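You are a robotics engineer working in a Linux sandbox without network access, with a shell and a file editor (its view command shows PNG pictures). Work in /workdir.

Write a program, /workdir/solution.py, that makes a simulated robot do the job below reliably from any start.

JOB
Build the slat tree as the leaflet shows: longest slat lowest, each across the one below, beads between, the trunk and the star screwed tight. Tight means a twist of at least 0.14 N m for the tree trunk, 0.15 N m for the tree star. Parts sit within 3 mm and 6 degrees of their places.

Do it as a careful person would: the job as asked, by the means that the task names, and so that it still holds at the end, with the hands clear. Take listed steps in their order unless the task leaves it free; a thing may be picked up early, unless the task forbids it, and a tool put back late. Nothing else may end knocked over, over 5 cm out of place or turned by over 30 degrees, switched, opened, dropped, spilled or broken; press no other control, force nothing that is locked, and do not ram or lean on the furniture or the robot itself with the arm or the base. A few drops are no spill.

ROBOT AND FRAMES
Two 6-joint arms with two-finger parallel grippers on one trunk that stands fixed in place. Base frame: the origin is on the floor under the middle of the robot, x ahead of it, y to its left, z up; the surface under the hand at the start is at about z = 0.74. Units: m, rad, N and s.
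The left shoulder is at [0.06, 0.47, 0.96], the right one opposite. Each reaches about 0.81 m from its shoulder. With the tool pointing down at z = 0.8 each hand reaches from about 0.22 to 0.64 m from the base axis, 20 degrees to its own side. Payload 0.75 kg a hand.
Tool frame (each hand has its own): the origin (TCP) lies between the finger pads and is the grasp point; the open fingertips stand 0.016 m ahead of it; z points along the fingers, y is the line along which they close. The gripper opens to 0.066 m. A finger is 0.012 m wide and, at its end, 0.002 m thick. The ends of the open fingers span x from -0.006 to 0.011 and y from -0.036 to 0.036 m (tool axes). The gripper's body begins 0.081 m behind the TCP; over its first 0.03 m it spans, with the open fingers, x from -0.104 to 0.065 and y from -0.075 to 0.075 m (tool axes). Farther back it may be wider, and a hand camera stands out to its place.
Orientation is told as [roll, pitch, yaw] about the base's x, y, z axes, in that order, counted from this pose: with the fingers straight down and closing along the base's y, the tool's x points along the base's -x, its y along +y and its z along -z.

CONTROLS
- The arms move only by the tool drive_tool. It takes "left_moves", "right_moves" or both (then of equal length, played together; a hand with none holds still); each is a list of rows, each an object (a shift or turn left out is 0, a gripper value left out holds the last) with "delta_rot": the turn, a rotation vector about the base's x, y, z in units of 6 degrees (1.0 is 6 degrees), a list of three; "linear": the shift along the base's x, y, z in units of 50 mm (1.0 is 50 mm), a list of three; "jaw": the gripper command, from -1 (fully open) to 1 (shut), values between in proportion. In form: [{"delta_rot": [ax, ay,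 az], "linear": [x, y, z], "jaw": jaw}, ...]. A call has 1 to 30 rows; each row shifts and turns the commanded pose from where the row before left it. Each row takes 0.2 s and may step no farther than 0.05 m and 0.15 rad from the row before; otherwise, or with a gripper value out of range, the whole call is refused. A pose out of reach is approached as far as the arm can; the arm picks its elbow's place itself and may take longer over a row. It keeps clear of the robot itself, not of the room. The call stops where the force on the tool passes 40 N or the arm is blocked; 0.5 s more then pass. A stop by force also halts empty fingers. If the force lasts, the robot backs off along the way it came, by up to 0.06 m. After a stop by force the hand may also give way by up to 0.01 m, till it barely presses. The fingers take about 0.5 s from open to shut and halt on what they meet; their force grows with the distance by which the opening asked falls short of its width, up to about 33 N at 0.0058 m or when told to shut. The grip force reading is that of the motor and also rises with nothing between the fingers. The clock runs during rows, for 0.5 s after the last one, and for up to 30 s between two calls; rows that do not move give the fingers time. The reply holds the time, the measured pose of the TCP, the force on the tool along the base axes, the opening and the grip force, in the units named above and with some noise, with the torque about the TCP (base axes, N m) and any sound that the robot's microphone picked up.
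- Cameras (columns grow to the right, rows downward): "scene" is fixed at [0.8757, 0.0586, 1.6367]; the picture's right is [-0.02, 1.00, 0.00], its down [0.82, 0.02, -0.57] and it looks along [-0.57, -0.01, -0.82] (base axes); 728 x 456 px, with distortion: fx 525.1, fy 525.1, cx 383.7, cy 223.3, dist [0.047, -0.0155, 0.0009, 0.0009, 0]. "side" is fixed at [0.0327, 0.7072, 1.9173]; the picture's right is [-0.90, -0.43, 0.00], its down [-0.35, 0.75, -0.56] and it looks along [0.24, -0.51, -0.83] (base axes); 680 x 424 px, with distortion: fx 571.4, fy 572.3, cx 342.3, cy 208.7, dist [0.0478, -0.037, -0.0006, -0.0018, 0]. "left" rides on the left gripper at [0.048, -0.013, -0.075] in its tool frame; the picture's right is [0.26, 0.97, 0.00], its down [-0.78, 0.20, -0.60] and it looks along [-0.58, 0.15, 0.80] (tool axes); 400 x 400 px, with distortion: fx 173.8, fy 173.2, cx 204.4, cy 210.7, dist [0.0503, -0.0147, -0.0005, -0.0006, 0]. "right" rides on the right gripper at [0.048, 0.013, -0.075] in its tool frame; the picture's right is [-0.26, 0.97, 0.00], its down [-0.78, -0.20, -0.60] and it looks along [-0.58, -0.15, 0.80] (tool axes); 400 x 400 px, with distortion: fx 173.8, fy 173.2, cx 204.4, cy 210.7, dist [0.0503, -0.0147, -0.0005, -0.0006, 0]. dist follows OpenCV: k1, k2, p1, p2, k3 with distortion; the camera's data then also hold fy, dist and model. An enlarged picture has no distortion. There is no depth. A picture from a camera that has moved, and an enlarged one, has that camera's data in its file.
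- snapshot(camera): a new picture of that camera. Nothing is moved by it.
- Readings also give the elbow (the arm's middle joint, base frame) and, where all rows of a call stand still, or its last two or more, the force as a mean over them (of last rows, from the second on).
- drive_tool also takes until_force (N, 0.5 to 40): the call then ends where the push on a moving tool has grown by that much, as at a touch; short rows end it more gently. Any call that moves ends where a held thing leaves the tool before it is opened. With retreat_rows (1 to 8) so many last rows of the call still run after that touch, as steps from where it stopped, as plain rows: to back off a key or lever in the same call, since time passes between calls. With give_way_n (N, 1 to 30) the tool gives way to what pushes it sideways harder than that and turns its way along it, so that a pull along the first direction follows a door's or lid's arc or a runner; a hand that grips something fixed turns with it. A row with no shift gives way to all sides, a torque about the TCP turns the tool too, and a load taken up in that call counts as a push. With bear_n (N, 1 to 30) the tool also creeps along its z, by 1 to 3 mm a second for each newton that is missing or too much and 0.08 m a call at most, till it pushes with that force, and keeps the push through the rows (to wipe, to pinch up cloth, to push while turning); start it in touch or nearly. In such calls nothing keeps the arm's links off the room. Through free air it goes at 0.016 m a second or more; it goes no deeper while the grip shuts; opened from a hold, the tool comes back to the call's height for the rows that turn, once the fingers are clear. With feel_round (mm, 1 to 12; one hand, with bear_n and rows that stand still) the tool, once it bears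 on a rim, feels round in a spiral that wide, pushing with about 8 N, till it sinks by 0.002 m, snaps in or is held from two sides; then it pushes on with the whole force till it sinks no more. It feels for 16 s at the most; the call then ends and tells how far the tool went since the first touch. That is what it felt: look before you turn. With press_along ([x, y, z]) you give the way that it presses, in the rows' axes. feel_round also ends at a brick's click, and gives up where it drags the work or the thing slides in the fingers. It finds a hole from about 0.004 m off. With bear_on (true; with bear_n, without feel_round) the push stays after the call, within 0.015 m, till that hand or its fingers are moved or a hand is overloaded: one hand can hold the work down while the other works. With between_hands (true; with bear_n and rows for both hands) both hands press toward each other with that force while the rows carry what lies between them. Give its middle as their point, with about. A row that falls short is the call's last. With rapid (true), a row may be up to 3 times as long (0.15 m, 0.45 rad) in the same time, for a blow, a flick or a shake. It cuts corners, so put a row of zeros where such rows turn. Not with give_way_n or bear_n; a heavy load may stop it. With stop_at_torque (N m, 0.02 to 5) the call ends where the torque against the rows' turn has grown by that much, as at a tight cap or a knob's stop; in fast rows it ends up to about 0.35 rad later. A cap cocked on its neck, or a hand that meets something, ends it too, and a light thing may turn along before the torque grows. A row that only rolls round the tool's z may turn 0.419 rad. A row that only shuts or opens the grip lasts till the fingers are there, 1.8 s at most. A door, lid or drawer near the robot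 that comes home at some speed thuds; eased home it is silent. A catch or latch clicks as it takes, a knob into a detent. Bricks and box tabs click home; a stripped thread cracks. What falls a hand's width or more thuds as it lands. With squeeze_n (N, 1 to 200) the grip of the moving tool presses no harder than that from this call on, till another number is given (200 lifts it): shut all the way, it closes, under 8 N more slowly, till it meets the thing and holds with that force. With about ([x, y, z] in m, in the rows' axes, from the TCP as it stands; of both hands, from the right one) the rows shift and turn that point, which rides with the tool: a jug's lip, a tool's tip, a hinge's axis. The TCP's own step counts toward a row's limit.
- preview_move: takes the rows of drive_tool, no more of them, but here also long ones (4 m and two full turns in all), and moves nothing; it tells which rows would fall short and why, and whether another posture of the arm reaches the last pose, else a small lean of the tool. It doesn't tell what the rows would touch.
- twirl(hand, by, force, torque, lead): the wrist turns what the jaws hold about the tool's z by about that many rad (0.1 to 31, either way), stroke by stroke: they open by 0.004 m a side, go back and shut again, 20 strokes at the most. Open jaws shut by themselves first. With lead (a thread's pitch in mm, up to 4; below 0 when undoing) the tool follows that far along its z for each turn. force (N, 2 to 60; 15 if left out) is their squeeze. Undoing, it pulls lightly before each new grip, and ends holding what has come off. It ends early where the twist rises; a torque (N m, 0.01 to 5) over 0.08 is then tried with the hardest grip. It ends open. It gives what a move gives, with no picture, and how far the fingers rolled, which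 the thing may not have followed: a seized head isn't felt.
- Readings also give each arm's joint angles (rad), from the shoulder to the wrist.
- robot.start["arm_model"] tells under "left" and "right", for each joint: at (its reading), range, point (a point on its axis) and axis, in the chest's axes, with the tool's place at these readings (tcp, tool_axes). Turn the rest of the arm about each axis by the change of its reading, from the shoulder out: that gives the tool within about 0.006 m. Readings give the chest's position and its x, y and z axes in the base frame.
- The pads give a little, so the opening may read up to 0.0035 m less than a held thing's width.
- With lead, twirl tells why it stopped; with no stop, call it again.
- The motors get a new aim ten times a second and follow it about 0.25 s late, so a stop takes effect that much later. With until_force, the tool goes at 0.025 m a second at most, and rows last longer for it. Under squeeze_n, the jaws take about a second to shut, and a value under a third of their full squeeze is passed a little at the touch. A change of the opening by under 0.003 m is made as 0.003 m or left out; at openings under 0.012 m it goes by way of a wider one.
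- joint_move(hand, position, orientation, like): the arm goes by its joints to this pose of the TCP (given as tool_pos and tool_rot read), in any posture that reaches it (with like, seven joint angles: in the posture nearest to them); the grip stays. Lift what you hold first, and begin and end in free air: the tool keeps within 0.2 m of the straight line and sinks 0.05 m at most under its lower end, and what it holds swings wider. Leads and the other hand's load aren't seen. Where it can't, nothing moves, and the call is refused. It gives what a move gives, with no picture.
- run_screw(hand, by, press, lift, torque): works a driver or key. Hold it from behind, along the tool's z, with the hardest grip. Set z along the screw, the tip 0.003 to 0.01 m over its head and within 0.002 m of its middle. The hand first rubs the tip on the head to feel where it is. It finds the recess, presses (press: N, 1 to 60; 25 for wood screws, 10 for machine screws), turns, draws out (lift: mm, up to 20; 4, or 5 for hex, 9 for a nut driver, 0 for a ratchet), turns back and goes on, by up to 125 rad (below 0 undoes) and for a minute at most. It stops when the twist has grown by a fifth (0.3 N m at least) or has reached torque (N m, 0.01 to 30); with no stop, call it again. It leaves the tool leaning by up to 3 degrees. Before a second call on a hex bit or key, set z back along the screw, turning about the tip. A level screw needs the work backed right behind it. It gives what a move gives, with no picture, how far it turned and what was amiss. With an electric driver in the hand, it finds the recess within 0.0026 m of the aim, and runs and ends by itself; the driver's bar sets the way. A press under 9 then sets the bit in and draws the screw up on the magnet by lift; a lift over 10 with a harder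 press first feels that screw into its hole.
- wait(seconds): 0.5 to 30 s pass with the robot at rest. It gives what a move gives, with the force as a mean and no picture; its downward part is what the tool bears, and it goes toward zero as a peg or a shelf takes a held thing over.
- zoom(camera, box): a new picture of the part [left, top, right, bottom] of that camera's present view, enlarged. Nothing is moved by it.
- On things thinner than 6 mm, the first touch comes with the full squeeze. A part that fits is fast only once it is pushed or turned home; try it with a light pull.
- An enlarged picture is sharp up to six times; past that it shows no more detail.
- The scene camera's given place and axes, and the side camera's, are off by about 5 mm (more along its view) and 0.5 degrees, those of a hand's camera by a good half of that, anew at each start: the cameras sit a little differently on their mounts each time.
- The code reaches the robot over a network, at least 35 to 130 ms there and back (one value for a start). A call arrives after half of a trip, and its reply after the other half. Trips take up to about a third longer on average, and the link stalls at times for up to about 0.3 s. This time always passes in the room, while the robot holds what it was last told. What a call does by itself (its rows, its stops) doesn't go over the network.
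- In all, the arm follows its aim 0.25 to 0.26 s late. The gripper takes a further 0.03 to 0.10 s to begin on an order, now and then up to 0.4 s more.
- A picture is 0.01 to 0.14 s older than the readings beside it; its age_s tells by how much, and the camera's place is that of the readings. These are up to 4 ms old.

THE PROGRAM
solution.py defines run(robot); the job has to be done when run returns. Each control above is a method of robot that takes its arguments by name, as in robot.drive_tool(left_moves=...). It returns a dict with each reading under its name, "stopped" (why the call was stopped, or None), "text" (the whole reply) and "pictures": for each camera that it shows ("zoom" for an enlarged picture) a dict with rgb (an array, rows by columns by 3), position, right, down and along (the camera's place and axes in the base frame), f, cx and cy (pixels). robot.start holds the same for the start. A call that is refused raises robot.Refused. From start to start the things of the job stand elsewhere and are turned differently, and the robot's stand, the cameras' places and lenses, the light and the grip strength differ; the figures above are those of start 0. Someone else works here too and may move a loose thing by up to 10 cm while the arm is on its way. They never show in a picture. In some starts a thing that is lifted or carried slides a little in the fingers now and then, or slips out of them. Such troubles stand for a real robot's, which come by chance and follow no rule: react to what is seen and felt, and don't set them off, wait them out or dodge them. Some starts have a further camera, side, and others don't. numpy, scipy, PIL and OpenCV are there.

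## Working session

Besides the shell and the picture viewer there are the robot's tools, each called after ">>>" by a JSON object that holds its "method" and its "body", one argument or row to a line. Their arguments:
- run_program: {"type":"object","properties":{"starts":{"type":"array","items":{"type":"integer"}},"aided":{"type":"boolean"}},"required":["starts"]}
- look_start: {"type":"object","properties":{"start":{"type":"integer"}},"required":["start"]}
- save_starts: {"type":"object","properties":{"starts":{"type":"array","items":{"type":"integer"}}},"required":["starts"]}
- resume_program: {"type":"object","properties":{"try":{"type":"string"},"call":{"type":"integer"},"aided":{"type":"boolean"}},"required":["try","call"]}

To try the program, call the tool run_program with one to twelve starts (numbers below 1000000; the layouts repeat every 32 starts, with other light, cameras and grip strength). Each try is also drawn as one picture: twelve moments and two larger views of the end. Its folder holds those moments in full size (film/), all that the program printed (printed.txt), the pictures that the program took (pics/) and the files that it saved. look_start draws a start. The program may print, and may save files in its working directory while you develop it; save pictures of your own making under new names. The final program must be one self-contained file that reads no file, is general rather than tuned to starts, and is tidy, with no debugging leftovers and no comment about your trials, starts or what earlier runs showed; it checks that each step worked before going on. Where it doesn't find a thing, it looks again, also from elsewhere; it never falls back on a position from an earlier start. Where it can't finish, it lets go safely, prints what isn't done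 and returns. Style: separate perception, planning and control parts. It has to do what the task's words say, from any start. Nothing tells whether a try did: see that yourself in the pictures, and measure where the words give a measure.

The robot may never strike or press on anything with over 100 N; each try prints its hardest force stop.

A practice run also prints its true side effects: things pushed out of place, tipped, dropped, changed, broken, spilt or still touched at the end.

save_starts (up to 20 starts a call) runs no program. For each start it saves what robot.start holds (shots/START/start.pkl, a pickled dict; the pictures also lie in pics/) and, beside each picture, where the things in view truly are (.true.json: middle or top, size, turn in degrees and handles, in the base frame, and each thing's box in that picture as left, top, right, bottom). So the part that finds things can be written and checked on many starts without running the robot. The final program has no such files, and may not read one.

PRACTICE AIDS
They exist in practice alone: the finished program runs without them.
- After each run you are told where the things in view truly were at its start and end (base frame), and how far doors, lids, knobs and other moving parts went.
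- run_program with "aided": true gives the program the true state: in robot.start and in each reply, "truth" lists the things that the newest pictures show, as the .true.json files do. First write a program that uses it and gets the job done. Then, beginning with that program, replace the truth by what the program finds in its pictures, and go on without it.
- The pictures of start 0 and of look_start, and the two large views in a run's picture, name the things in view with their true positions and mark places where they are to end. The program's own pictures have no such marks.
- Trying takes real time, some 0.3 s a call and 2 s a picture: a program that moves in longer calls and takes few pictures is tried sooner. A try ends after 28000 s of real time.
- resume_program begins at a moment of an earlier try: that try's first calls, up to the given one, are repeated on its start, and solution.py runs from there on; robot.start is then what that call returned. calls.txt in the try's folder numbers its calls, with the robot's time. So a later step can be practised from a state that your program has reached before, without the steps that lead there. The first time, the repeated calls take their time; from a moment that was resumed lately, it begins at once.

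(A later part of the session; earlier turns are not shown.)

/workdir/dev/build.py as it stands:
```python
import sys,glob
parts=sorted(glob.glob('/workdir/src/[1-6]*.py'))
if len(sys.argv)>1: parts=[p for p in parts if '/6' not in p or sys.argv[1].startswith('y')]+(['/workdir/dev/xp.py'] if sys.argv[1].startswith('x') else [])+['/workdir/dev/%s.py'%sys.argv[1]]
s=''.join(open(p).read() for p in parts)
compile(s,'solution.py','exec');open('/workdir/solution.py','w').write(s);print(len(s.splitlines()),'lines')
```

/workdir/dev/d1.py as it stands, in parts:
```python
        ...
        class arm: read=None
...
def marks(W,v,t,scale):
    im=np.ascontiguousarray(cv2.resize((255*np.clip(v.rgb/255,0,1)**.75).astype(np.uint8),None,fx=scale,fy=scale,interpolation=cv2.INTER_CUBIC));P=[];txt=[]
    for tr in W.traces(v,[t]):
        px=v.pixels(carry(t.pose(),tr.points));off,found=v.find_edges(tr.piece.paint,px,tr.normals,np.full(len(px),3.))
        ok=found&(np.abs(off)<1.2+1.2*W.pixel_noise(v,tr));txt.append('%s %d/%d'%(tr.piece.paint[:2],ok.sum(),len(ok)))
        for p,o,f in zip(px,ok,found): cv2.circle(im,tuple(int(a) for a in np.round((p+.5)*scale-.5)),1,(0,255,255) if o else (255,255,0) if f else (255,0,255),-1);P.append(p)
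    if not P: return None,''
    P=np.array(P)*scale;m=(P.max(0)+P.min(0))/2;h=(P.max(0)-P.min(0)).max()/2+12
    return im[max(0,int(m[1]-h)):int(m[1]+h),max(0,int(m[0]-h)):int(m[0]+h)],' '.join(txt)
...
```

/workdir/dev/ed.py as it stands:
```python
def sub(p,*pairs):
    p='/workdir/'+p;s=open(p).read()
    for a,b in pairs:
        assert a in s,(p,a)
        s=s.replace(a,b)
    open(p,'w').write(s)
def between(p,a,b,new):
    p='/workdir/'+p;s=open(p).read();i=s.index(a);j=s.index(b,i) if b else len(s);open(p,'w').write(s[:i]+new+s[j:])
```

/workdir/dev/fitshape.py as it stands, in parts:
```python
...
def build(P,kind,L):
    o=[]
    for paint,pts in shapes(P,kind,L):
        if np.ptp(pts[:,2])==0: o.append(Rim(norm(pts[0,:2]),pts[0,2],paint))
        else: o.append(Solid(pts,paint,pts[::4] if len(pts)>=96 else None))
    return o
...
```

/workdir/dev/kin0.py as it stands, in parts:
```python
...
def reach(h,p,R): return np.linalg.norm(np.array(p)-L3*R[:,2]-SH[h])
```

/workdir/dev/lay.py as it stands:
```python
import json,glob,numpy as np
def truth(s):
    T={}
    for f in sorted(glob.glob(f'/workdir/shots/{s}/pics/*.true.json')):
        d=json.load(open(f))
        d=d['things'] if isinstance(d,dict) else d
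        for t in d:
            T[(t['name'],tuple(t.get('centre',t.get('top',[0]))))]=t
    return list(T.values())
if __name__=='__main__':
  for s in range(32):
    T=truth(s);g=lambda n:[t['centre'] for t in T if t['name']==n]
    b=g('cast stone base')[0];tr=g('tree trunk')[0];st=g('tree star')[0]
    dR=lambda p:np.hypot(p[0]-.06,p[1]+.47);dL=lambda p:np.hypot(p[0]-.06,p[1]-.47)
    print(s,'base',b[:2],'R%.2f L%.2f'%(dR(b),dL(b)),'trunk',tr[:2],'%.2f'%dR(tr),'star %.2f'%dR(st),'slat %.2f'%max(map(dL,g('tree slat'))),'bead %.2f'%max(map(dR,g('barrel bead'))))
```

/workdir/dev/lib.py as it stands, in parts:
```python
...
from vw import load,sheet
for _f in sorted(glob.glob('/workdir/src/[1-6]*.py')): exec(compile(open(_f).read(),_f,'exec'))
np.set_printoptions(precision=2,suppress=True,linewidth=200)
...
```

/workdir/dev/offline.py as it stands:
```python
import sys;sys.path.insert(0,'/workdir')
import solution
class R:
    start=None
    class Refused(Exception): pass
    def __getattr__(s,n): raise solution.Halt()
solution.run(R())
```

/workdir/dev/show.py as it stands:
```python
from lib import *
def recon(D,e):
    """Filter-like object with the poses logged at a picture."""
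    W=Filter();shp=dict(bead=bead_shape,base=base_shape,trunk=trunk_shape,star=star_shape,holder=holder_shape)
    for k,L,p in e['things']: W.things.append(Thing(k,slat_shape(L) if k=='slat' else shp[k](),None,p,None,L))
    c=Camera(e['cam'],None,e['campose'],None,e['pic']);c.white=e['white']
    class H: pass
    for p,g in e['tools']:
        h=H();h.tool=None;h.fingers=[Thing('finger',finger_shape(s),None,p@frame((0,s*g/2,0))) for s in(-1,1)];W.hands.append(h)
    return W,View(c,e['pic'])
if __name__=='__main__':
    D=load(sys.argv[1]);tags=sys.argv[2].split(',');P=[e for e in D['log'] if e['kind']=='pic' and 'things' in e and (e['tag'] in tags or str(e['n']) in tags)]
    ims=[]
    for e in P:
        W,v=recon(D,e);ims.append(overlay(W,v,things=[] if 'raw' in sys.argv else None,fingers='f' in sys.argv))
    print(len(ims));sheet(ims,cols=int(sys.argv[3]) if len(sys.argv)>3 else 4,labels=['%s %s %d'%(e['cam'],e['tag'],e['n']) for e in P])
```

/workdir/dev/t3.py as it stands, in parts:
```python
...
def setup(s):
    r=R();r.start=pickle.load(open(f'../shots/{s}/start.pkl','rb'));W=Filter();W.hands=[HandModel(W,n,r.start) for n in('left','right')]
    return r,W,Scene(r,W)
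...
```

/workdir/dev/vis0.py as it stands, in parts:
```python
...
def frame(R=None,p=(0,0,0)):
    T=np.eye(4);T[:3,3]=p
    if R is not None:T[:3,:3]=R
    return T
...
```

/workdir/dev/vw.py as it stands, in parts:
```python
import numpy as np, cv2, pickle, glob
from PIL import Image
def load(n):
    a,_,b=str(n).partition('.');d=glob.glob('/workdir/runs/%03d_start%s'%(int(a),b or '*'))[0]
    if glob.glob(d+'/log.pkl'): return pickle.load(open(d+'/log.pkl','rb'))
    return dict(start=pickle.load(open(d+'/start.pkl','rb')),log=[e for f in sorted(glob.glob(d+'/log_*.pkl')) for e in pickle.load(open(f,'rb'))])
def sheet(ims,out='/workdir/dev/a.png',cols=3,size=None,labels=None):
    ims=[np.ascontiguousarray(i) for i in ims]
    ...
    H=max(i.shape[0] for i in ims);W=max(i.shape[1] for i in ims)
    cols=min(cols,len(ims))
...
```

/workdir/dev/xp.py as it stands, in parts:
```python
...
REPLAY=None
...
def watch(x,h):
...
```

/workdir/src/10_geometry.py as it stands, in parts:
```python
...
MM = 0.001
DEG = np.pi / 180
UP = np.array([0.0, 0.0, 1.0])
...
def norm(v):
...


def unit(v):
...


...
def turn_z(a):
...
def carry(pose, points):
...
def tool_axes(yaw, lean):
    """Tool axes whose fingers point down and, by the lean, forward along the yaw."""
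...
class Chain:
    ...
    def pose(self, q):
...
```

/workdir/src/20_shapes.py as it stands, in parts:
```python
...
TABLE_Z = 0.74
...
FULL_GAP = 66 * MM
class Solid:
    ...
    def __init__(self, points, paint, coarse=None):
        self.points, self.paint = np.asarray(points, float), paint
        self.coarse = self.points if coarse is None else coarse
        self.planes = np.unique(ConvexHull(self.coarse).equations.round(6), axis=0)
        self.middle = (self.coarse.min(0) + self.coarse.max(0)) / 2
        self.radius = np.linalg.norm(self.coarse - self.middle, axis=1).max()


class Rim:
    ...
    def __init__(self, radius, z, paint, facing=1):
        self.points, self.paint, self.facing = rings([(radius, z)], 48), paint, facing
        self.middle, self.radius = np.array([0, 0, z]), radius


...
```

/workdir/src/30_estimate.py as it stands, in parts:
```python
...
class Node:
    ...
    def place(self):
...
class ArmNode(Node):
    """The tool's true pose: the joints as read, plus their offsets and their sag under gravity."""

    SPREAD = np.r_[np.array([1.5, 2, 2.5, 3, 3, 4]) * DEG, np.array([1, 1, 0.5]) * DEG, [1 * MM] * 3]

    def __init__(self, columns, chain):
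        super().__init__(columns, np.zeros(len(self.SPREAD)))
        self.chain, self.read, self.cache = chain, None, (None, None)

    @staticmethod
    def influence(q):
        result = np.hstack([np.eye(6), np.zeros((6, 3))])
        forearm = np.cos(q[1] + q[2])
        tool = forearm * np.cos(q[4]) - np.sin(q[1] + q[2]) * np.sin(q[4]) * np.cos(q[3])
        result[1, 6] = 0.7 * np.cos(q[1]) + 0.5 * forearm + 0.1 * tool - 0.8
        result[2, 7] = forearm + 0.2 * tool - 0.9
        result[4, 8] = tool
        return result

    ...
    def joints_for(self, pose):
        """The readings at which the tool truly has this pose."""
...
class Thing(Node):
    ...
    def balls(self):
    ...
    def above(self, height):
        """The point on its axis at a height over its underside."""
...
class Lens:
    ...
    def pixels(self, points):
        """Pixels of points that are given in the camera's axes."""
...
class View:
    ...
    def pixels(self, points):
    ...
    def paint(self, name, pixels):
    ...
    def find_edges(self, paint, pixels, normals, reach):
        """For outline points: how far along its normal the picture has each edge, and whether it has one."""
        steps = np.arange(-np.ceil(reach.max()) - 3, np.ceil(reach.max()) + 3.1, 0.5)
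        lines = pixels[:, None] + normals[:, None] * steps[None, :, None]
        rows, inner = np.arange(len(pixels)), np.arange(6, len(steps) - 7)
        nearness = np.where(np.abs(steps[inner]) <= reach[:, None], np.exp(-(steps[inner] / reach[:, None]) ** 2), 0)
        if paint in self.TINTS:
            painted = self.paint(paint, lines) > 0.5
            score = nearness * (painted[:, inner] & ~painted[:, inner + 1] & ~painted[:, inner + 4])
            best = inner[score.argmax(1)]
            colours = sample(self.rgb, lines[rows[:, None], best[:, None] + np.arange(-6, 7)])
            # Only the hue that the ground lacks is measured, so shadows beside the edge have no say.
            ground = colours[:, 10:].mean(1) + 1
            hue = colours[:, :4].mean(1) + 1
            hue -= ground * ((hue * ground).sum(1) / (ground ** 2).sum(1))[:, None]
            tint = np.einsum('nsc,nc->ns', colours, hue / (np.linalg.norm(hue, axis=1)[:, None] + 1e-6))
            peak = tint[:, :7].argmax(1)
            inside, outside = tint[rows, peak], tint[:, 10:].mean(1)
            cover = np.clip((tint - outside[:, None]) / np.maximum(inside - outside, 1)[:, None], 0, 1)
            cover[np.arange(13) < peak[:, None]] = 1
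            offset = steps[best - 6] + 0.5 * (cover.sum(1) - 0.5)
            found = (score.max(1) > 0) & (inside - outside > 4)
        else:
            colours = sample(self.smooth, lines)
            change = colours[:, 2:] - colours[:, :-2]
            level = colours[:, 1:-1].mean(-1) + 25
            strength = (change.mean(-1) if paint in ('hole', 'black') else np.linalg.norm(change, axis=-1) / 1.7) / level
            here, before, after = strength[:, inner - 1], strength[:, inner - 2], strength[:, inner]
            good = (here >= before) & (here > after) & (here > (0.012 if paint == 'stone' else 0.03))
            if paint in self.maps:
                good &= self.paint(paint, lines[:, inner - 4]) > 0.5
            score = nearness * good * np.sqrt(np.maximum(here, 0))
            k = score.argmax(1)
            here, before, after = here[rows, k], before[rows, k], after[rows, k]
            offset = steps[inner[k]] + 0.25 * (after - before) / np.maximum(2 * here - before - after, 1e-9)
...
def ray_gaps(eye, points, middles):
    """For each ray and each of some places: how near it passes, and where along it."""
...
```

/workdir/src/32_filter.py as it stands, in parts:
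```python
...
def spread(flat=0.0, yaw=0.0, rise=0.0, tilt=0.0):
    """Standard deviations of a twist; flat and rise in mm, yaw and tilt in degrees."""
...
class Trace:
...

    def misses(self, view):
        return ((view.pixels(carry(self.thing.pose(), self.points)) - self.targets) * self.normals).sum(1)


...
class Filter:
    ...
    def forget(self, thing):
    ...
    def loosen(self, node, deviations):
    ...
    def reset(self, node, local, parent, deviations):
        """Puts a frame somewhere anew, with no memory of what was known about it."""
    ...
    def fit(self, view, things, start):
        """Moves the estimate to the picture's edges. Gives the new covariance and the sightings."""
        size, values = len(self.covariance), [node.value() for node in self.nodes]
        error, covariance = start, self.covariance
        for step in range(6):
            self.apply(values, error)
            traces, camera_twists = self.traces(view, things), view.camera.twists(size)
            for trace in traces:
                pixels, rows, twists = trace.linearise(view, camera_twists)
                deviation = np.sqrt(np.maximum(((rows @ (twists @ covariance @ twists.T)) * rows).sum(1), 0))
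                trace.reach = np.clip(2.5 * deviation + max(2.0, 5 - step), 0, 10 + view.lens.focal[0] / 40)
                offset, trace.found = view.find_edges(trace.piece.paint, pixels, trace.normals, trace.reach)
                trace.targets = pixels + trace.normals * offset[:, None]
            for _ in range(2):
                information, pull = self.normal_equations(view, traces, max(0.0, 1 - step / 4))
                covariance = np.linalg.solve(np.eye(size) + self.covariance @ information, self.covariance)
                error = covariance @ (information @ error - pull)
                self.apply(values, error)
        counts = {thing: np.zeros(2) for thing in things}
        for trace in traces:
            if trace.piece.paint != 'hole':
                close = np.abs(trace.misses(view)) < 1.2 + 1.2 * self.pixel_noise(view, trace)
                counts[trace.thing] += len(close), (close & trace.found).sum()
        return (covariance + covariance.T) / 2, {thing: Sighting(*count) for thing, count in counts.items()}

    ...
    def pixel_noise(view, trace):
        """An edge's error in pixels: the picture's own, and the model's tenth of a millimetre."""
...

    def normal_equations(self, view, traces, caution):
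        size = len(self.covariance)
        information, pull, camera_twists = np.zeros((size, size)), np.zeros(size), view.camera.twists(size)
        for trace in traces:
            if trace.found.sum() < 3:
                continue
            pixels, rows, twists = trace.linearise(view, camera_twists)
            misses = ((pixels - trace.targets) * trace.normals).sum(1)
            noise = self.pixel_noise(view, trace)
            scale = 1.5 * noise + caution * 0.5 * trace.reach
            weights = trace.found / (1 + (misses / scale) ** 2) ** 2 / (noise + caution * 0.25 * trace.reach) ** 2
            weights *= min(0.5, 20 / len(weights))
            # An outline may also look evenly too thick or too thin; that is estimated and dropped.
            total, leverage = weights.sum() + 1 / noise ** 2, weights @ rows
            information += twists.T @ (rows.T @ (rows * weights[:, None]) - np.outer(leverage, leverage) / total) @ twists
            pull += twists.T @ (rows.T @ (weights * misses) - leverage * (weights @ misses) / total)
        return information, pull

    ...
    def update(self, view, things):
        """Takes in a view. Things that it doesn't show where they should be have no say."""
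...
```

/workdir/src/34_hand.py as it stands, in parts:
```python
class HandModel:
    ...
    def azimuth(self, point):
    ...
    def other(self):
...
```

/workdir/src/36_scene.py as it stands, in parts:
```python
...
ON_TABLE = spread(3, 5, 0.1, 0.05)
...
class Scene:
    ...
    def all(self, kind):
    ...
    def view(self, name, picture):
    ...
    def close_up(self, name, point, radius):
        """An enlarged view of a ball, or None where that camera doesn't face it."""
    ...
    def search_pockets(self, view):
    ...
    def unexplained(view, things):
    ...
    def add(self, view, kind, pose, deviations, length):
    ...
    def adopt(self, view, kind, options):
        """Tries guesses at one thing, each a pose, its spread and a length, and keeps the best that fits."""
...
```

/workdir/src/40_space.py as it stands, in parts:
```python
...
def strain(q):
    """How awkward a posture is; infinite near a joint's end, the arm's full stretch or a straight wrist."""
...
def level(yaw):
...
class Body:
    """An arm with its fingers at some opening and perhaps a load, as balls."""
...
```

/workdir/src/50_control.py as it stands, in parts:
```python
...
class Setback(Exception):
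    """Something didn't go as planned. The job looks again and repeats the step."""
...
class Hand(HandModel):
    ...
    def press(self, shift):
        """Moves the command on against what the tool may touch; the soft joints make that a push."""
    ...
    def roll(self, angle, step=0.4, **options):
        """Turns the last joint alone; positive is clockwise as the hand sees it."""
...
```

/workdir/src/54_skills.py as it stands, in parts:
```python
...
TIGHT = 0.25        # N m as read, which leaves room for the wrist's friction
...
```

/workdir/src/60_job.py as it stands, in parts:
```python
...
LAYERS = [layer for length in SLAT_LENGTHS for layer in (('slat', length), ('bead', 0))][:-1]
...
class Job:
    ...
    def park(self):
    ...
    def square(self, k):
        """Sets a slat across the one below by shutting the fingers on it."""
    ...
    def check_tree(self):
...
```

View /workdir/dev/a.png

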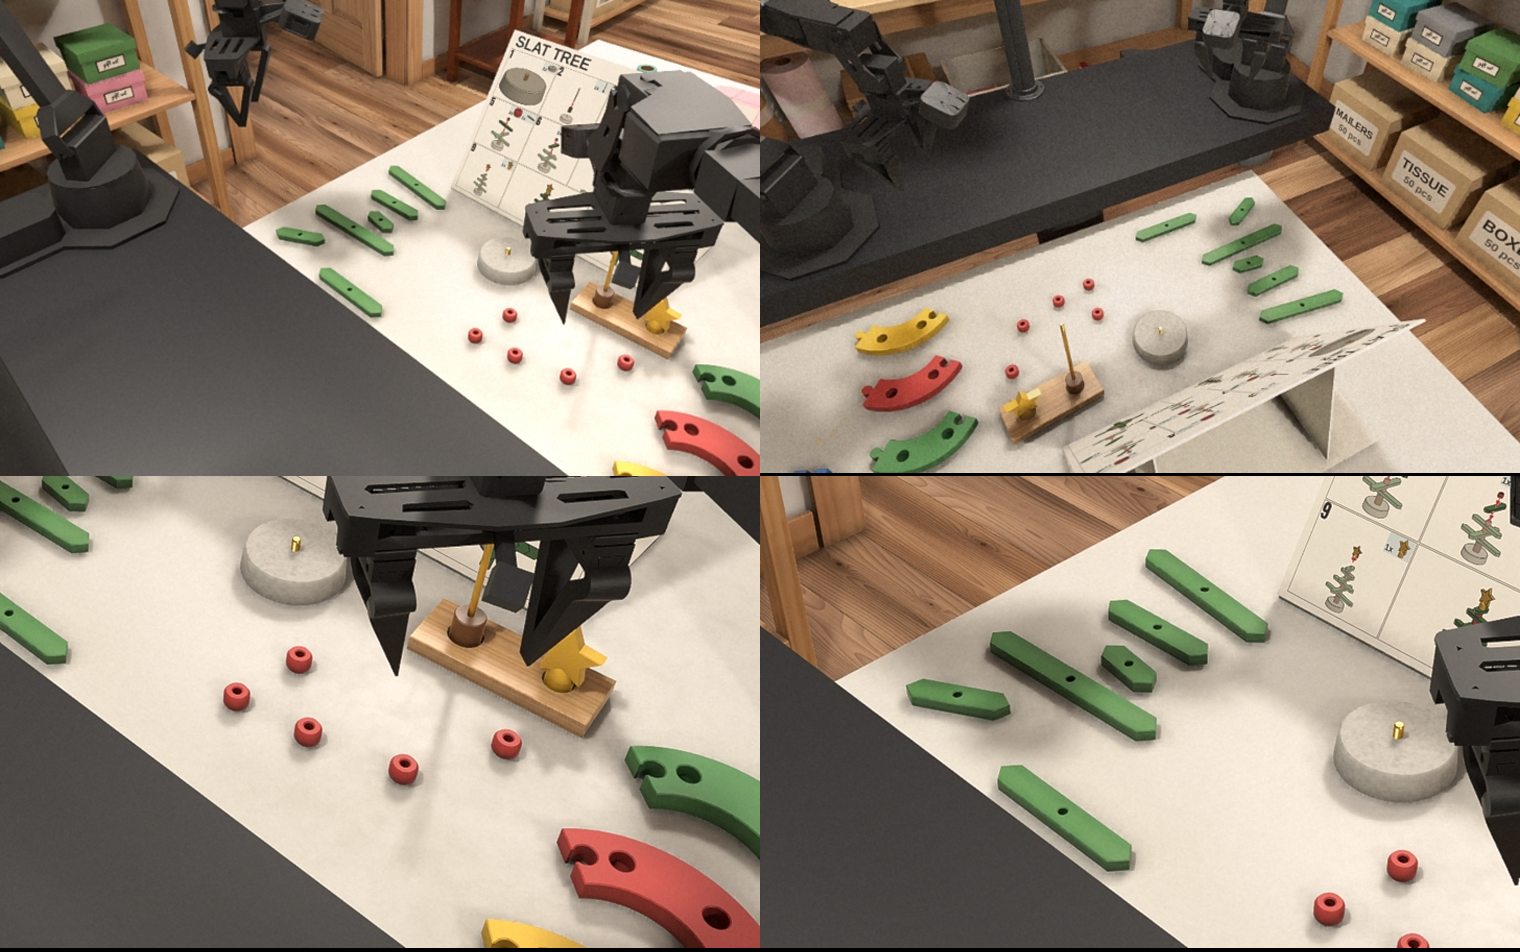

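```bash
cd /workdir/dev; cat > d2.py <<'E'
from lib import *
from t3 import setup
from lay import truth
C=[(.22,.27,1.03),(.17,.2,1.03),(.3,.45,1.05),(.38,.47,1.0),(.28,.1,1.03),(.25,.4,1.0),(.3,.3,1.12)]
for s in range(32):
    r,W,S=setup(s);P=np.array([t['centre'] for t in truth(s) if t['name'] not in('ring quarter','leaflet')])
    grid=np.stack(np.meshgrid(np.arange(.22,.62,.03),np.arange(-.3,.34,.03),[TABLE_Z]),-1).reshape(-1,3);out=[]
    for h in W.hands:
        o=[]
        for c in C:
            p=np.array(c)*[1,h.side,1];q=h.joints_for(frame(p,tool_axes(h.azimuth(p),0)));b=Body(h,FULL_GAP).balls(q)
            g,a=ray_gaps(S.cameras['scene'].place(),grid,b[:,:3]);o.append('%3d'%(100*((g<b[:,3]+.01)&(a<1)).any(1).mean()) if strain(q)<9 else '  x')
        out.append(''.join(o))
    print('%2d'%s,S.cameras['scene'].place().round(2),S.cameras['side'].place().round(2) if 'side' in S.cameras else '-',' |'.join(out))
E
python d2.py
```

```text
 0 [0.88 0.06 1.64] [0.03 0.71 1.92]   0  0  0  0  0  0  0 |  0  0  0  0  0  0  0
 1 [0.07 0.74 1.38] [ 0.97 -0.3   1.38]  22  5 44 43 12 66  1 |  0  0  0  0  0  0  0
 2 [0.94 0.17 1.44] [0.11 0.67 1.44]   0  0  0  0  0  0  0 |  0  0  0  0  0  0  0
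 3 [ 0.84 -0.4   1.42] [ 0.14 -0.56  1.42]   0  0  0  0  0  0  0 |  0  0  0  0  0  0  0
 4 [-0.06  0.39  1.59] [1.3  0.2  1.68]  40 69  0  0 61  6 12 |  0  0  0  0  0  0  0
 5 [-0.4  -0.35  1.72] [0.88 0.48 1.49]   0  0  0  0  4  0  0 | 12 27  0  0 10  0  0
 6 [0.21 0.75 1.38] [-0.35 -0.42  1.8 ]  13  1 67 65  0 59  3 |  0  0  0  0  0  0  0
 7 [ 0.24 -0.62  1.39] [ 0.93 -0.08  1.58]   0  0  0  0  0  0  0 | 23  2 98 97  4 64 29
 8 [-0.18  0.45  1.37] [ 0.   -0.95  1.55]   8 24  3  0 19  4  1 |  0  0  0  0  0  0  0
 9 [0.16 0.74 1.49] [ 0.69 -0.31  1.62]  26  9 84 84  3 67 23 |  0  0  0  0  0  0  0
10 [0.22 0.72 1.44] [ 0.64 -0.47  1.56]  19  3 83 86  1 58 14 |  0  0  0  0  0  0  0
11 [ 0.19 -0.93  1.74] [0.93 0.08 1.58]   0  0  0  0  0  0  0 | 23  7 58 56  9 36 32
12 [ 0.35 -1.01  1.5 ] [0.21 0.71 1.33]   0  0  0  0  0  0  0 |  1  0 37 63  0 22  1
13 [0.9  0.26 1.55] [0.39 0.7  1.43]   0  0  0  0  0  0  0 |  0  0  0  0  0  0  0
14 [ 0.35 -0.81  1.39] [-0.17 -1.36  1.78]   0  0  0  0  0  0  0 |  0  0 47 80  0 23  2
15 [0.12 0.73 1.4 ] [0.9  0.32 1.6 ]  27  7 69 64  5 73  6 |  0  0  0  0  0  0  0
16 [ 1.03 -0.07  1.47] [ 0.28 -0.63  1.47]   0  0  0  0  0  0  0 |  0  0  0  0  0  0  0
17 [ 0.79 -0.1   1.61] [0.07 0.41 1.61]   0  0  0  0  0  0  0 |  0  0  0  0  0  0  0
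18 [0.69 0.72 1.34] [0.06 1.12 1.51]   0  0  0  0  0  0  0 |  0  0  0  0  0  0  0
19 [0.24 0.65 1.4 ] [0.96 0.1  1.45]  19  1 93 93  2 60 19 |  0  0  0  0  0  0  0
20 [ 0.96 -0.28  1.48] [-0.44  0.86  1.97]   0  0  0  0  0  0  0 |  0  0  0  0  0  0  0
21 [ 0.74 -0.31  1.57] [0.24 0.59 1.49]   0  0  0  0  0  0  0 |  0  0  0  0  0  0  0
22 [1.   0.26 1.38] [0.05 0.36 2.03]   0  0  0  0  0  0  0 |  0  0  0  0  0  0  0
23 [ 0.89 -0.19  1.49] [-0.04  0.35  2.02]   0  0  0  0  0  0  0 |  0  0  0  0  0  0  0
24 [0.29 0.59 1.57] [0.93 0.03 1.57]  18  1 31 26 13 19 51 |  0  0  0  0  0  0  0
25 [0.13 0.71 1.35] [-0.02 -0.95  1.54]  20  3 50 45  1 71  2 |  0  0  0  0  0  0  0
26 [-0.16  0.48  1.33] [ 0.1  -0.99  1.5 ]   9 27 14  7 28  9  8 |  0  0  0  0  0  0  0
27 [0.2  0.8  1.31] [ 0.58 -0.58  1.37]   4  0 45 29  0 47  0 |  0  0  0  0  0  0  0
28 [0.34 0.48 1.56] [ 0.63 -0.5   1.56]   8  0  6  2 14  9 47 |  0  0  0  0  0  0  0
29 [ 0.98 -0.51  1.78] [0.07 0.76 1.87]   0  0  0  0  0  0  0 |  0  0  0  0  0  0  0
30 [ 1.05 -0.09  1.34] [ 0.02 -0.72  1.34]   0  0  0  0  0  0  0 |  0  0  0  0  0  0  0
31 [ 0.42 -0.55  1.5 ] [ 1.02 -0.23  1.5 ]   0  0  0  0  0  0  0 |  0  0  8  9  7  6 21
```

```bash
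cd /workdir/dev; cat ed.py; cat > e1.py <<'E'
from ed import *
sub('30_estimate',"""            painted = self.paint(paint, lines) > 0.5
""","""            painted = self.paint(paint, lines)
            painted = painted > np.clip(0.55 * painted.max(1, keepdims=True), 0.22, 0.5)      # glare pales a paint
""")
sub('20_shapes',"""        self.radius = np.linalg.norm(self.coarse - self.middle, axis=1).max()
""","""        self.radius = np.linalg.norm(self.coarse - self.middle, axis=1).max()
        self.girth = np.ptp(self.coarse, axis=0).min()
""")
sub('20_shapes',"""        self.middle, self.radius = np.array([0, 0, z]), radius
""","""        self.middle, self.radius, self.girth = np.array([0, 0, z]), radius, 2 * radius
""")
sub('32_filter',"""                close = np.abs(trace.misses(view)) < 1.2 + 1.2 * self.pixel_noise(view, trace)
                counts[trace.thing] += len(close), (close & trace.found).sum()
""","""                matched = trace.found & (np.abs(trace.misses(view)) < 1.2 + 1.2 * trace.noise(view))
                too_thin = trace.piece.girth * trace.scale(view) < 4.5      # so its colour may not show
                counts[trace.thing] += matched.sum() if too_thin else len(matched), matched.sum()
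""")
between('32_filter',"    @staticmethod\n    def pixel_noise","    def normal_equations","")
sub('32_filter',"noise = self.pixel_noise(view, trace)","noise = trace.noise(view)")
sub('32_filter',"""    def misses(self, view):
""",'''    def scale(self, view):
        """Pixels per metre."""
        return view.lens.focal[0] / norm(carry(self.thing.pose(), self.points.mean(0)) - view.camera.place())

    def noise(self, view):
        """An edge's error in pixels: the picture's own, and the model's tenth of a millimetre."""
        faint = 1.0 if self.piece.paint in ('green', 'red', 'yellow') else 2.0
        return faint * np.hypot(0.35, 0.1 * MM * self.scale(view))

    def misses(self, view):
''')
sub('30_estimate',"paint in ('hole', 'black')","paint == 'hole'")
E
python e1.py; sed -i 's/W.pixel_noise(v,tr)/tr.noise(v)/' d1.py; python d1.py holder 21.61:5,7 21.33:4; cp a.png b.png;  python d1.py slat165 21.37:11,13,15 21.33:11,13; python - <<'E'
from vw import *
sheet([np.array(Image.open(f))for f in('b.png','a.png')],cols=1)
E
```

```text
def sub(p,*pairs):
    p='/workdir/'+p;s=open(p).read()
    for a,b in pairs:
        assert a in s,(p,a)
        s=s.replace(a,b)
    open(p,'w').write(s)
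def between(p,a,b,new):
    p='/workdir/'+p;s=open(p).read();i=s.index(a);j=s.index(b,i) if b else len(s);open(p,'w').write(s[:i]+new+s[j:])Traceback (most recent call last):
  File "/workdir/dev/e1.py", line 2, in <module>
    sub('30_estimate',"""            painted = self.paint(paint, lines) > 0.5
    ~~~^^^^^^^^^^^^^^^^^^^^^^^^^^^^^^^^^^^^^^^^^^^^^^^^^^^^^^^^^^^^^^^^^^^^^^
    ""","""            painted = self.paint(paint, lines)
    ^^^^^^^^^^^^^^^^^^^^^^^^^^^^^^^^^^^^^^^^^^^^^^^^^^^^^
                painted = painted > np.clip(0.55 * painted.max(1, keepdims=True), 0.22, 0.5)      # glare pales a paint
                ^^^^^^^^^^^^^^^^^^^^^^^^^^^^^^^^^^^^^^^^^^^^^^^^^^^^^^^^^^^^^^^^^^^^^^^^^^^^^^^^^^^^^^^^^^^^^^^^^^^^^^^
    """)
    ^^^^
  File "/workdir/dev/ed.py", line 2, in sub
    p='/workdir/'+p;s=open(p).read()
                      ~~~~^^^
FileNotFoundError: [Errno 2] No such file or directory: '/workdir/30_estimate'
Traceback (most recent call last):
  File "/workdir/dev/d1.py", line 33, in <module>
    im,txt=marks(W,v,t,3)
           ~~~~~^^^^^^^^^
  File "/workdir/dev/d1.py", line 17, in marks
    ok=found&(np.abs(off)<1.2+1.2*tr.noise(v));txt.append('%s %d/%d'%(tr.piece.paint[:2],ok.sum(),len(ok)))
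                                  ^^^^^^^^
AttributeError: 'Trace' object has no attribute 'noise'
Traceback (most recent call last):
  File "/workdir/dev/d1.py", line 33, in <module>
    im,txt=marks(W,v,t,3)
           ~~~~~^^^^^^^^^
  File "/workdir/dev/d1.py", line 17, in marks
    ok=found&(np.abs(off)<1.2+1.2*tr.noise(v));txt.append('%s %d/%d'%(tr.piece.paint[:2],ok.sum(),len(ok)))
                                  ^^^^^^^^
AttributeError: 'Trace' object has no attribute 'noise'
```

View /workdir/dev/a.png

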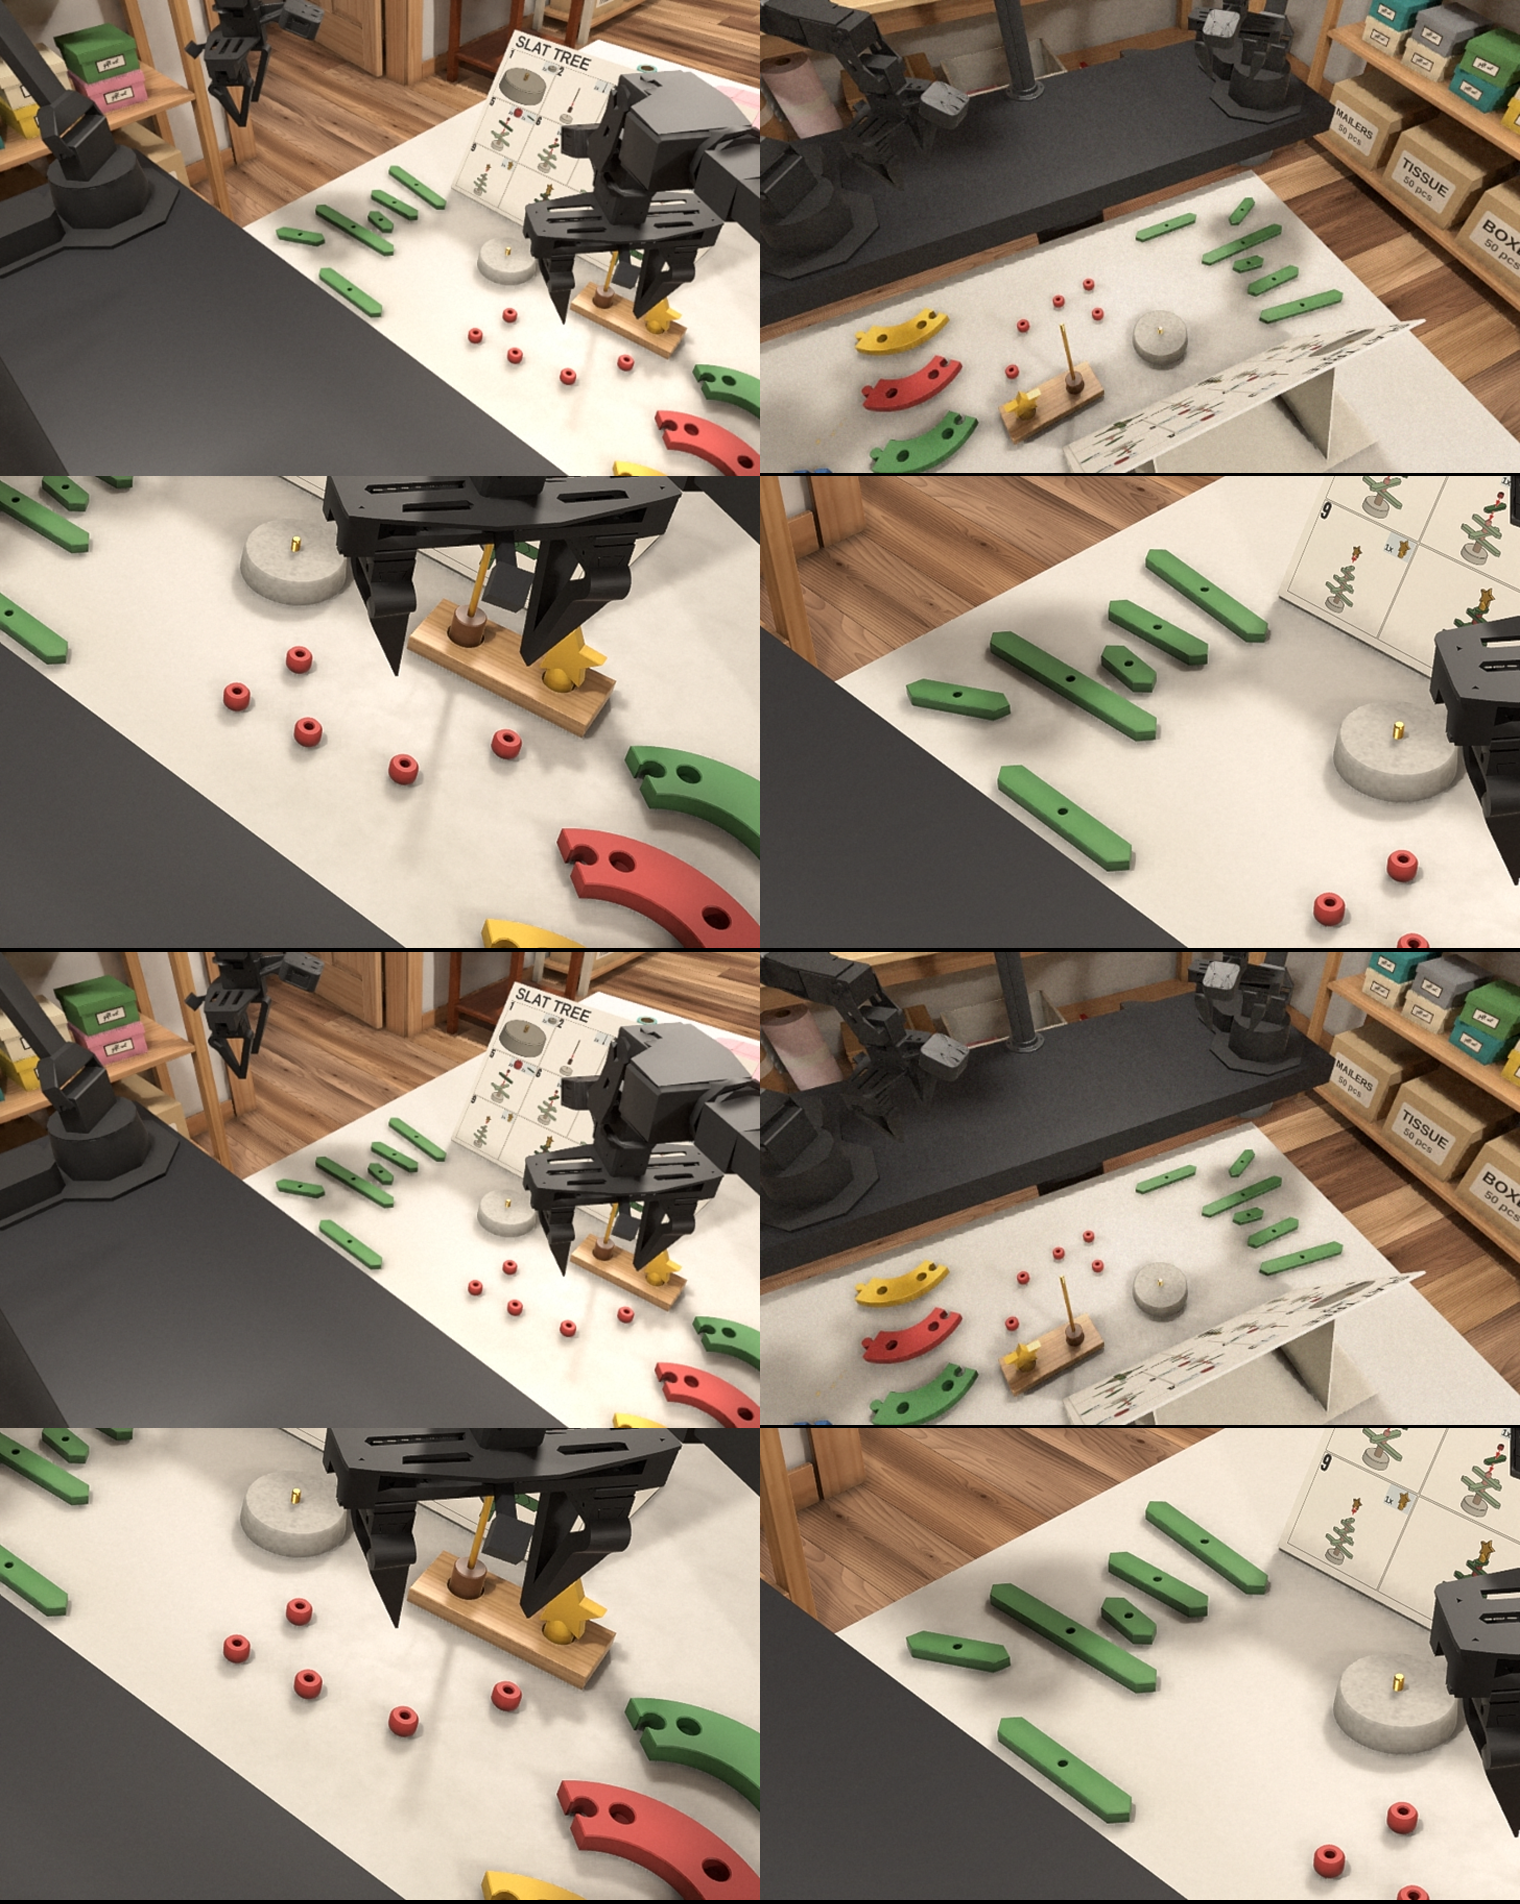

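```bash
cd /workdir/dev; cat > ed.py <<'E'
def sub(p,a,b):
    p='/workdir/src/'+p+'.py';s=open(p).read()
    assert s.count(a)==1,(p,s.count(a),a)
    open(p,'w').write(s.replace(a,b))
def between(p,a,b,new):
    p='/workdir/src/'+p+'.py';s=open(p).read();i=s.index(a);j=s.index(b,i) if b else len(s);open(p,'w').write(s[:i]+new+s[j:])
E
cp -r ../src /workdir/dev/src_bak1
python - <<'E'
s=open('e1.py').read()
s=s.replace("""                too_thin = trace.piece.girth * trace.scale(view) < 4.5      # so its colour may not show
                counts[trace.thing] += matched.sum() if too_thin else len(matched), matched.sum()
""","""                too_thin = trace.piece.girth < min(8 * MM, 4.5 / trace.scale(view))      # so its colour may not show
                counts[trace.thing] += matched.sum() + (~matched).sum() * (0.25 if too_thin else 1), matched.sum()
""")
s+='''
between('36_scene',"        for thing, sighting in sightings.items():\\n            thing.credit","    def note_clutter","""        for thing, sighting in sightings.items():
            if sighting.seen:
                thing.credit = min(thing.credit + 1, 3)
                thing.witnesses.add(view.camera)
                if len(thing.witnesses) > 1 and thing.parent is None:
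                    self.footprints[thing] = thing.balls()[:, :2]
            elif sighting.missing:
                gone = sighting.share < 0.25 and view.camera in thing.witnesses
                thing.credit -= 2 if gone or len(thing.witnesses) < 2 else 0.5
            if thing.credit <= 0 and thing.parent is None and len(self.world.family(thing)) == 1:
                self.world.forget(thing)
        free = self.unexplained(view, [thing for thing, sighting in sightings.items() if not sighting.missing])
        for kind, guesses in (('holder', holder_guesses), ('base', base_guesses), ('slat', slat_guesses), ('bead', bead_guesses)):
            if kind in ('slat', 'bead') or not any(thing.credit > 1 for thing in self.all(kind)):
                for options in guesses(view, free):
                    self.adopt(view, kind, options)
        self.search_pockets(view)

""")
sub('36_scene',"    def slat_ends(self",\'\'\'    def relocate(self, view, thing, reach):
        """Seeks a thing, with all that rides on it, at any heading within some reach. Tells whether it is there."""
        family, pose, covariance = self.world.family(thing), thing.local, self.world.covariance.copy()
        steps = np.arange(-reach, reach + 1 * MM, 4 * MM)
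        places = pose[:3, 3] + np.stack(np.meshgrid(steps, steps, [0]), -1).reshape(-1, 3)
        yaws = np.arange(0, np.pi, 5 * DEG)
        scores = np.zeros((len(yaws), len(places)))
        for member in family:
            points = member.balls()[:, :3] - pose[:3, 3]
            for k, yaw in enumerate(yaws):
                scores[k] += view.paint(member.solids[-1].paint, view.pixels(places[:, None] + points @ turn_z(yaw).T)).sum(1)
        k, i = np.unravel_index(cv2.blur(scores, (1, 3)).argmax(), scores.shape)
        self.world.reset(thing, frame(places[i], turn_z(yaws[k]) @ pose[:3, :3]), None, ON_TABLE)
        if self.bears_out(self.world.update(view, family)):
            return True
        thing.local, self.world.covariance = pose, covariance
        return False

    @staticmethod
    def bears_out(sightings):
        """Whether a view shows a group of things well, on the whole."""
        points = sum(sighting.points for sighting in sightings.values())
        return points > 30 and sum(sighting.points for sighting in sightings.values() if sighting.seen) > 0.6 * points

    def slat_ends(self\'\'\')
sub('42_plan',"""        place = np.array([0.22, 0.27 * hand.side, 1.03])
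        return frame(place, tool_axes(hand.azimuth(place), 0))
""",\'\'\'        """A pose high over the table's edge that hides little from the fixed cameras."""
        table = np.stack(np.meshgrid(np.arange(0.22, 0.62, 0.03), np.arange(-0.3, 0.34, 0.03), [TABLE_Z]), -1).reshape(-1, 3)

        def hiding(pose):
            balls, total = Body(hand, FULL_GAP).balls(hand.joints_for(pose)), 0.0
            for name in self.scene.fixed:
                gaps, along = ray_gaps(self.scene.cameras[name].given[:3, 3], table, balls[:, :3])
                total += ((gaps < balls[:, 3] + 10 * MM) & (along < 1)).any(1).mean() * (1 if name == 'scene' else 0.3)
            return total

        if hand not in self.parkings:
            places = np.array([(0.22, 0.27, 1.03), (0.17, 0.2, 1.03), (0.3, 0.3, 1.12), (0.36, 0.45, 1.02)]) * (1, hand.side, 1)
            poses = [frame(place, tool_axes(hand.azimuth(place), 0)) for place in places]
            self.parkings[hand] = poses[np.argmin([hiding(pose) + 0.03 * (k > 0) for k, pose in enumerate(poses)])]
        return self.parkings[hand]
\'\'\')
sub('42_plan',"        self.work_spot = None\\n","        self.work_spot, self.parkings = None, {}\\n")
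sub('50_control',"""            if reply['stopped']:
                self.sense, self.aim, self.lag = np.zeros(6), self.reading[:3, :3], np.zeros(3)
""","""            for hand in self.world.hands if reply['stopped'] else ():       # a stop drops both hands' commands
                hand.sense, hand.aim, hand.lag = np.zeros(6), hand.reading[:3, :3], np.zeros(3)
""")
sub('50_control',"    def ease(self):",\'\'\'    def bear(self, depth, slope=0.0):
        """Presses down, and by the slope forward, until the command lies about so far below the tool."""
        way = slope * unit(self.pose()[:3, 2] * (1, 1, 0)) - UP
        for _ in range(4):
            if depth + self.lag[2] > 3 * MM:
                self.press(min(depth + self.lag[2], 8 * MM if slope else depth) * way)

    def ease(self):\'\'\')
sub('54_skills',"""        for _ in range(3):
            hand.press(-8 * MM * UP - 2.4 * MM * level(yaw))
""","""        hand.bear(*HOLDING_DOWN)
""")
sub('54_skills',"TIGHT = 0.25 ","HOLDING_DOWN = 24 * MM, -0.3\\nTIGHT = 0.25 ")
between('54_skills',"        before = hand.arm.read[5]\\n        stopped = end","    def regrip","""        before, tight = hand.arm.read[5], False
        for _ in range(4):
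            if tight or hand.arm.read[5] > end - 0.15:
                break
            hand.bear(12 * MM)      # the part sinks as it turns, and must not be pulled up by its base
            if hand.roll(end - hand.arm.read[5], 0.11, stop_at_torque=0.2) or hand.twist > 0.13:
                hand.other().bear(*HOLDING_DOWN)
                hand.bear(12 * MM)
                tight = any(hand.roll(0.04) or hand.twist >= TIGHT for _ in range(8))
        hand.ease()
        part.local = part.local @ frame(axes=turn_z(before - hand.arm.read[5]))
        return tight

""")
sub('54_skills',"""        hand.roll(-period)
        self.world.loosen(base, spread(1))
""","""        if hand.arm.read[5] - period > -3:
            hand.roll(-period)
        self.world.loosen(base, spread(1.5, 3))
""")
between('60_job',"    def check_tree","    def clear_hands","""    def check_tree(self):
        self.locate_tree()
        for slat in self.stack[::2]:
            self.world.loosen(slat, spread(0.2, 5))
        seen = set()
        for name in self.scene.fixed:
            seen |= self.scene.watch(name, self.trunk.above(0.1), 0.13, {})
        if not seen.issuperset(self.stack[::2]):
            raise Setback('not all slats are to be seen in their places')
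        for k in range(2, len(LAYERS), 2):
            self.square(k)

""")
sub('60_job',"""    def look_again(self):
        self.park()
""",\'\'\'    def locate_tree(self):
        """Makes sure of the place and heading of what has been built so far."""
        self.world.loosen(self.base, spread(1, 3))
        views = [self.scene.close_up(name, self.trunk.above(0.08), 0.19) for name in self.scene.fixed]
        views, tree = [view for view in views if view], self.world.family(self.base)
        if not any(self.scene.bears_out(self.world.update(view, tree)) for view in views):
            if not any(self.scene.relocate(view, self.base, 0.12) for view in views):
                raise Setback('the tree is not to be seen')

    def look_again(self):
        self.park()
        if self.trunk:
            self.locate_tree()
\'\'\')
'''
open('e1.py','w').write(s)
E
python e1.py && python d1.py holder 21.61:5,7 21.33:4; cp a.png b.png;  python d1.py slat165 21.37:11,13,15 21.33:11,13; python - <<'E'
from vw import *
sheet([np.array(Image.open(f))for f in('b.png','a.png')],cols=1,size=1200)
E
```

```text
(no output)
```

```bash
cd /workdir/dev; python - <<'E'
from ed import *
sub('50_control',"""        for _ in range(4):
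            if depth + self.lag[2] > 3 * MM:
                self.press(min(depth + self.lag[2], 8 * MM if slope else depth) * way)""","""        for _ in range(3):
            if depth + self.lag[2] > 3 * MM:
                self.press(min(depth + self.lag[2], 12 * MM) * way)""")
E
cat > surv.sh <<'E'
#!/bin/bash
# offline replay of the logged surveys
cd /workdir; python dev/build.py y1 >/dev/null; mkdir -p /tmp/r; cd /tmp/r; export OMP_NUM_THREADS=1 OPENBLAS_NUM_THREADS=1
for s in "$@"; do echo "STOP='set the base';REPLAY=('$s',99)" > /workdir/dev/opt.py; python /workdir/dev/offline.py | tail -3 | head -2 | grep -v "halted\|calls"; echo $s $(grep -o " [A-Z][A-Z][0-9]" trace.txt | tr -d '\n') $(tail -1 trace.txt); done; : > /workdir/dev/opt.py
E
chmod +x surv.sh; ./surv.sh 21.32 21.33 21.37 21.47 21.48 21.55 21.59 21.61
```

```text
21.32 SL9 SL5 SL9 SL8 SL5 28 53 = base(3,4) slat115(2,3) slat165(2,3) slat65(3,3) slat90(3,3) slat190(3,4) slat140(3,3) bead(3,3) bead(3,3) bead(3,4) bead(3,3) bead(3,4) holder(3,4) star(3,4) trunk(3,4)
21.33 TR4 SL9 28 52 = holder(3,4) base(3,4) slat140(3,4) slat90(3,4) slat65(3,3) slat190(3,4) slat115(3,4) slat165(3,4) bead(3,4) bead(3,3) bead(3,4) bead(3,4) bead(3,3) star(3,4) trunk(3,4)
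21.37 SL5 SL6 SL8 SL7 SL9 28 56 = holder(3,4) base(3,4) slat165(3,4) slat115(3,3) slat65(3,3) slat190(2,3) slat90(2,3) slat140(2,4) bead(3,4) bead(3,4) bead(3,4) bead(3,4) bead(3,4) star(3,4) trunk(3,4)
21.47 SL9 BE5 27 47 -- live from here
21.48 HO3 BA4 SL5 SL3 SL7 28 54 = base(3,4) slat165(3,4) slat65(3,4) slat115(3,4) slat190(3,3) slat90(3,4) slat140(3,4) bead(3,3) bead(3,4) bead(3,4) bead(3,3) bead(3,4) holder(3,4) star(3,4) trunk(3,4)
21.55 SL5 SL9 27 50 -- live from here
21.59 SL8 BE0 BE0 28 52 = holder(3,4) base(3,4) slat140(3,4) slat65(3,4) slat90(3,4) slat190(3,4) slat115(3,4) slat165(3,4) bead(3,4) bead(3,4) bead(3,4) star(3,4) trunk(3,4) bead(3,4) bead(3,4)
21.61 29 58 = base(3,4) slat115(3,4) slat165(3,4) slat65(3,3) slat190(3,4) slat140(3,3) slat90(3,3) bead(3,4) bead(3,4) bead(3,4) bead(3,4) bead(3,4) holder(3,4) star(3,4) trunk(3,4)
```

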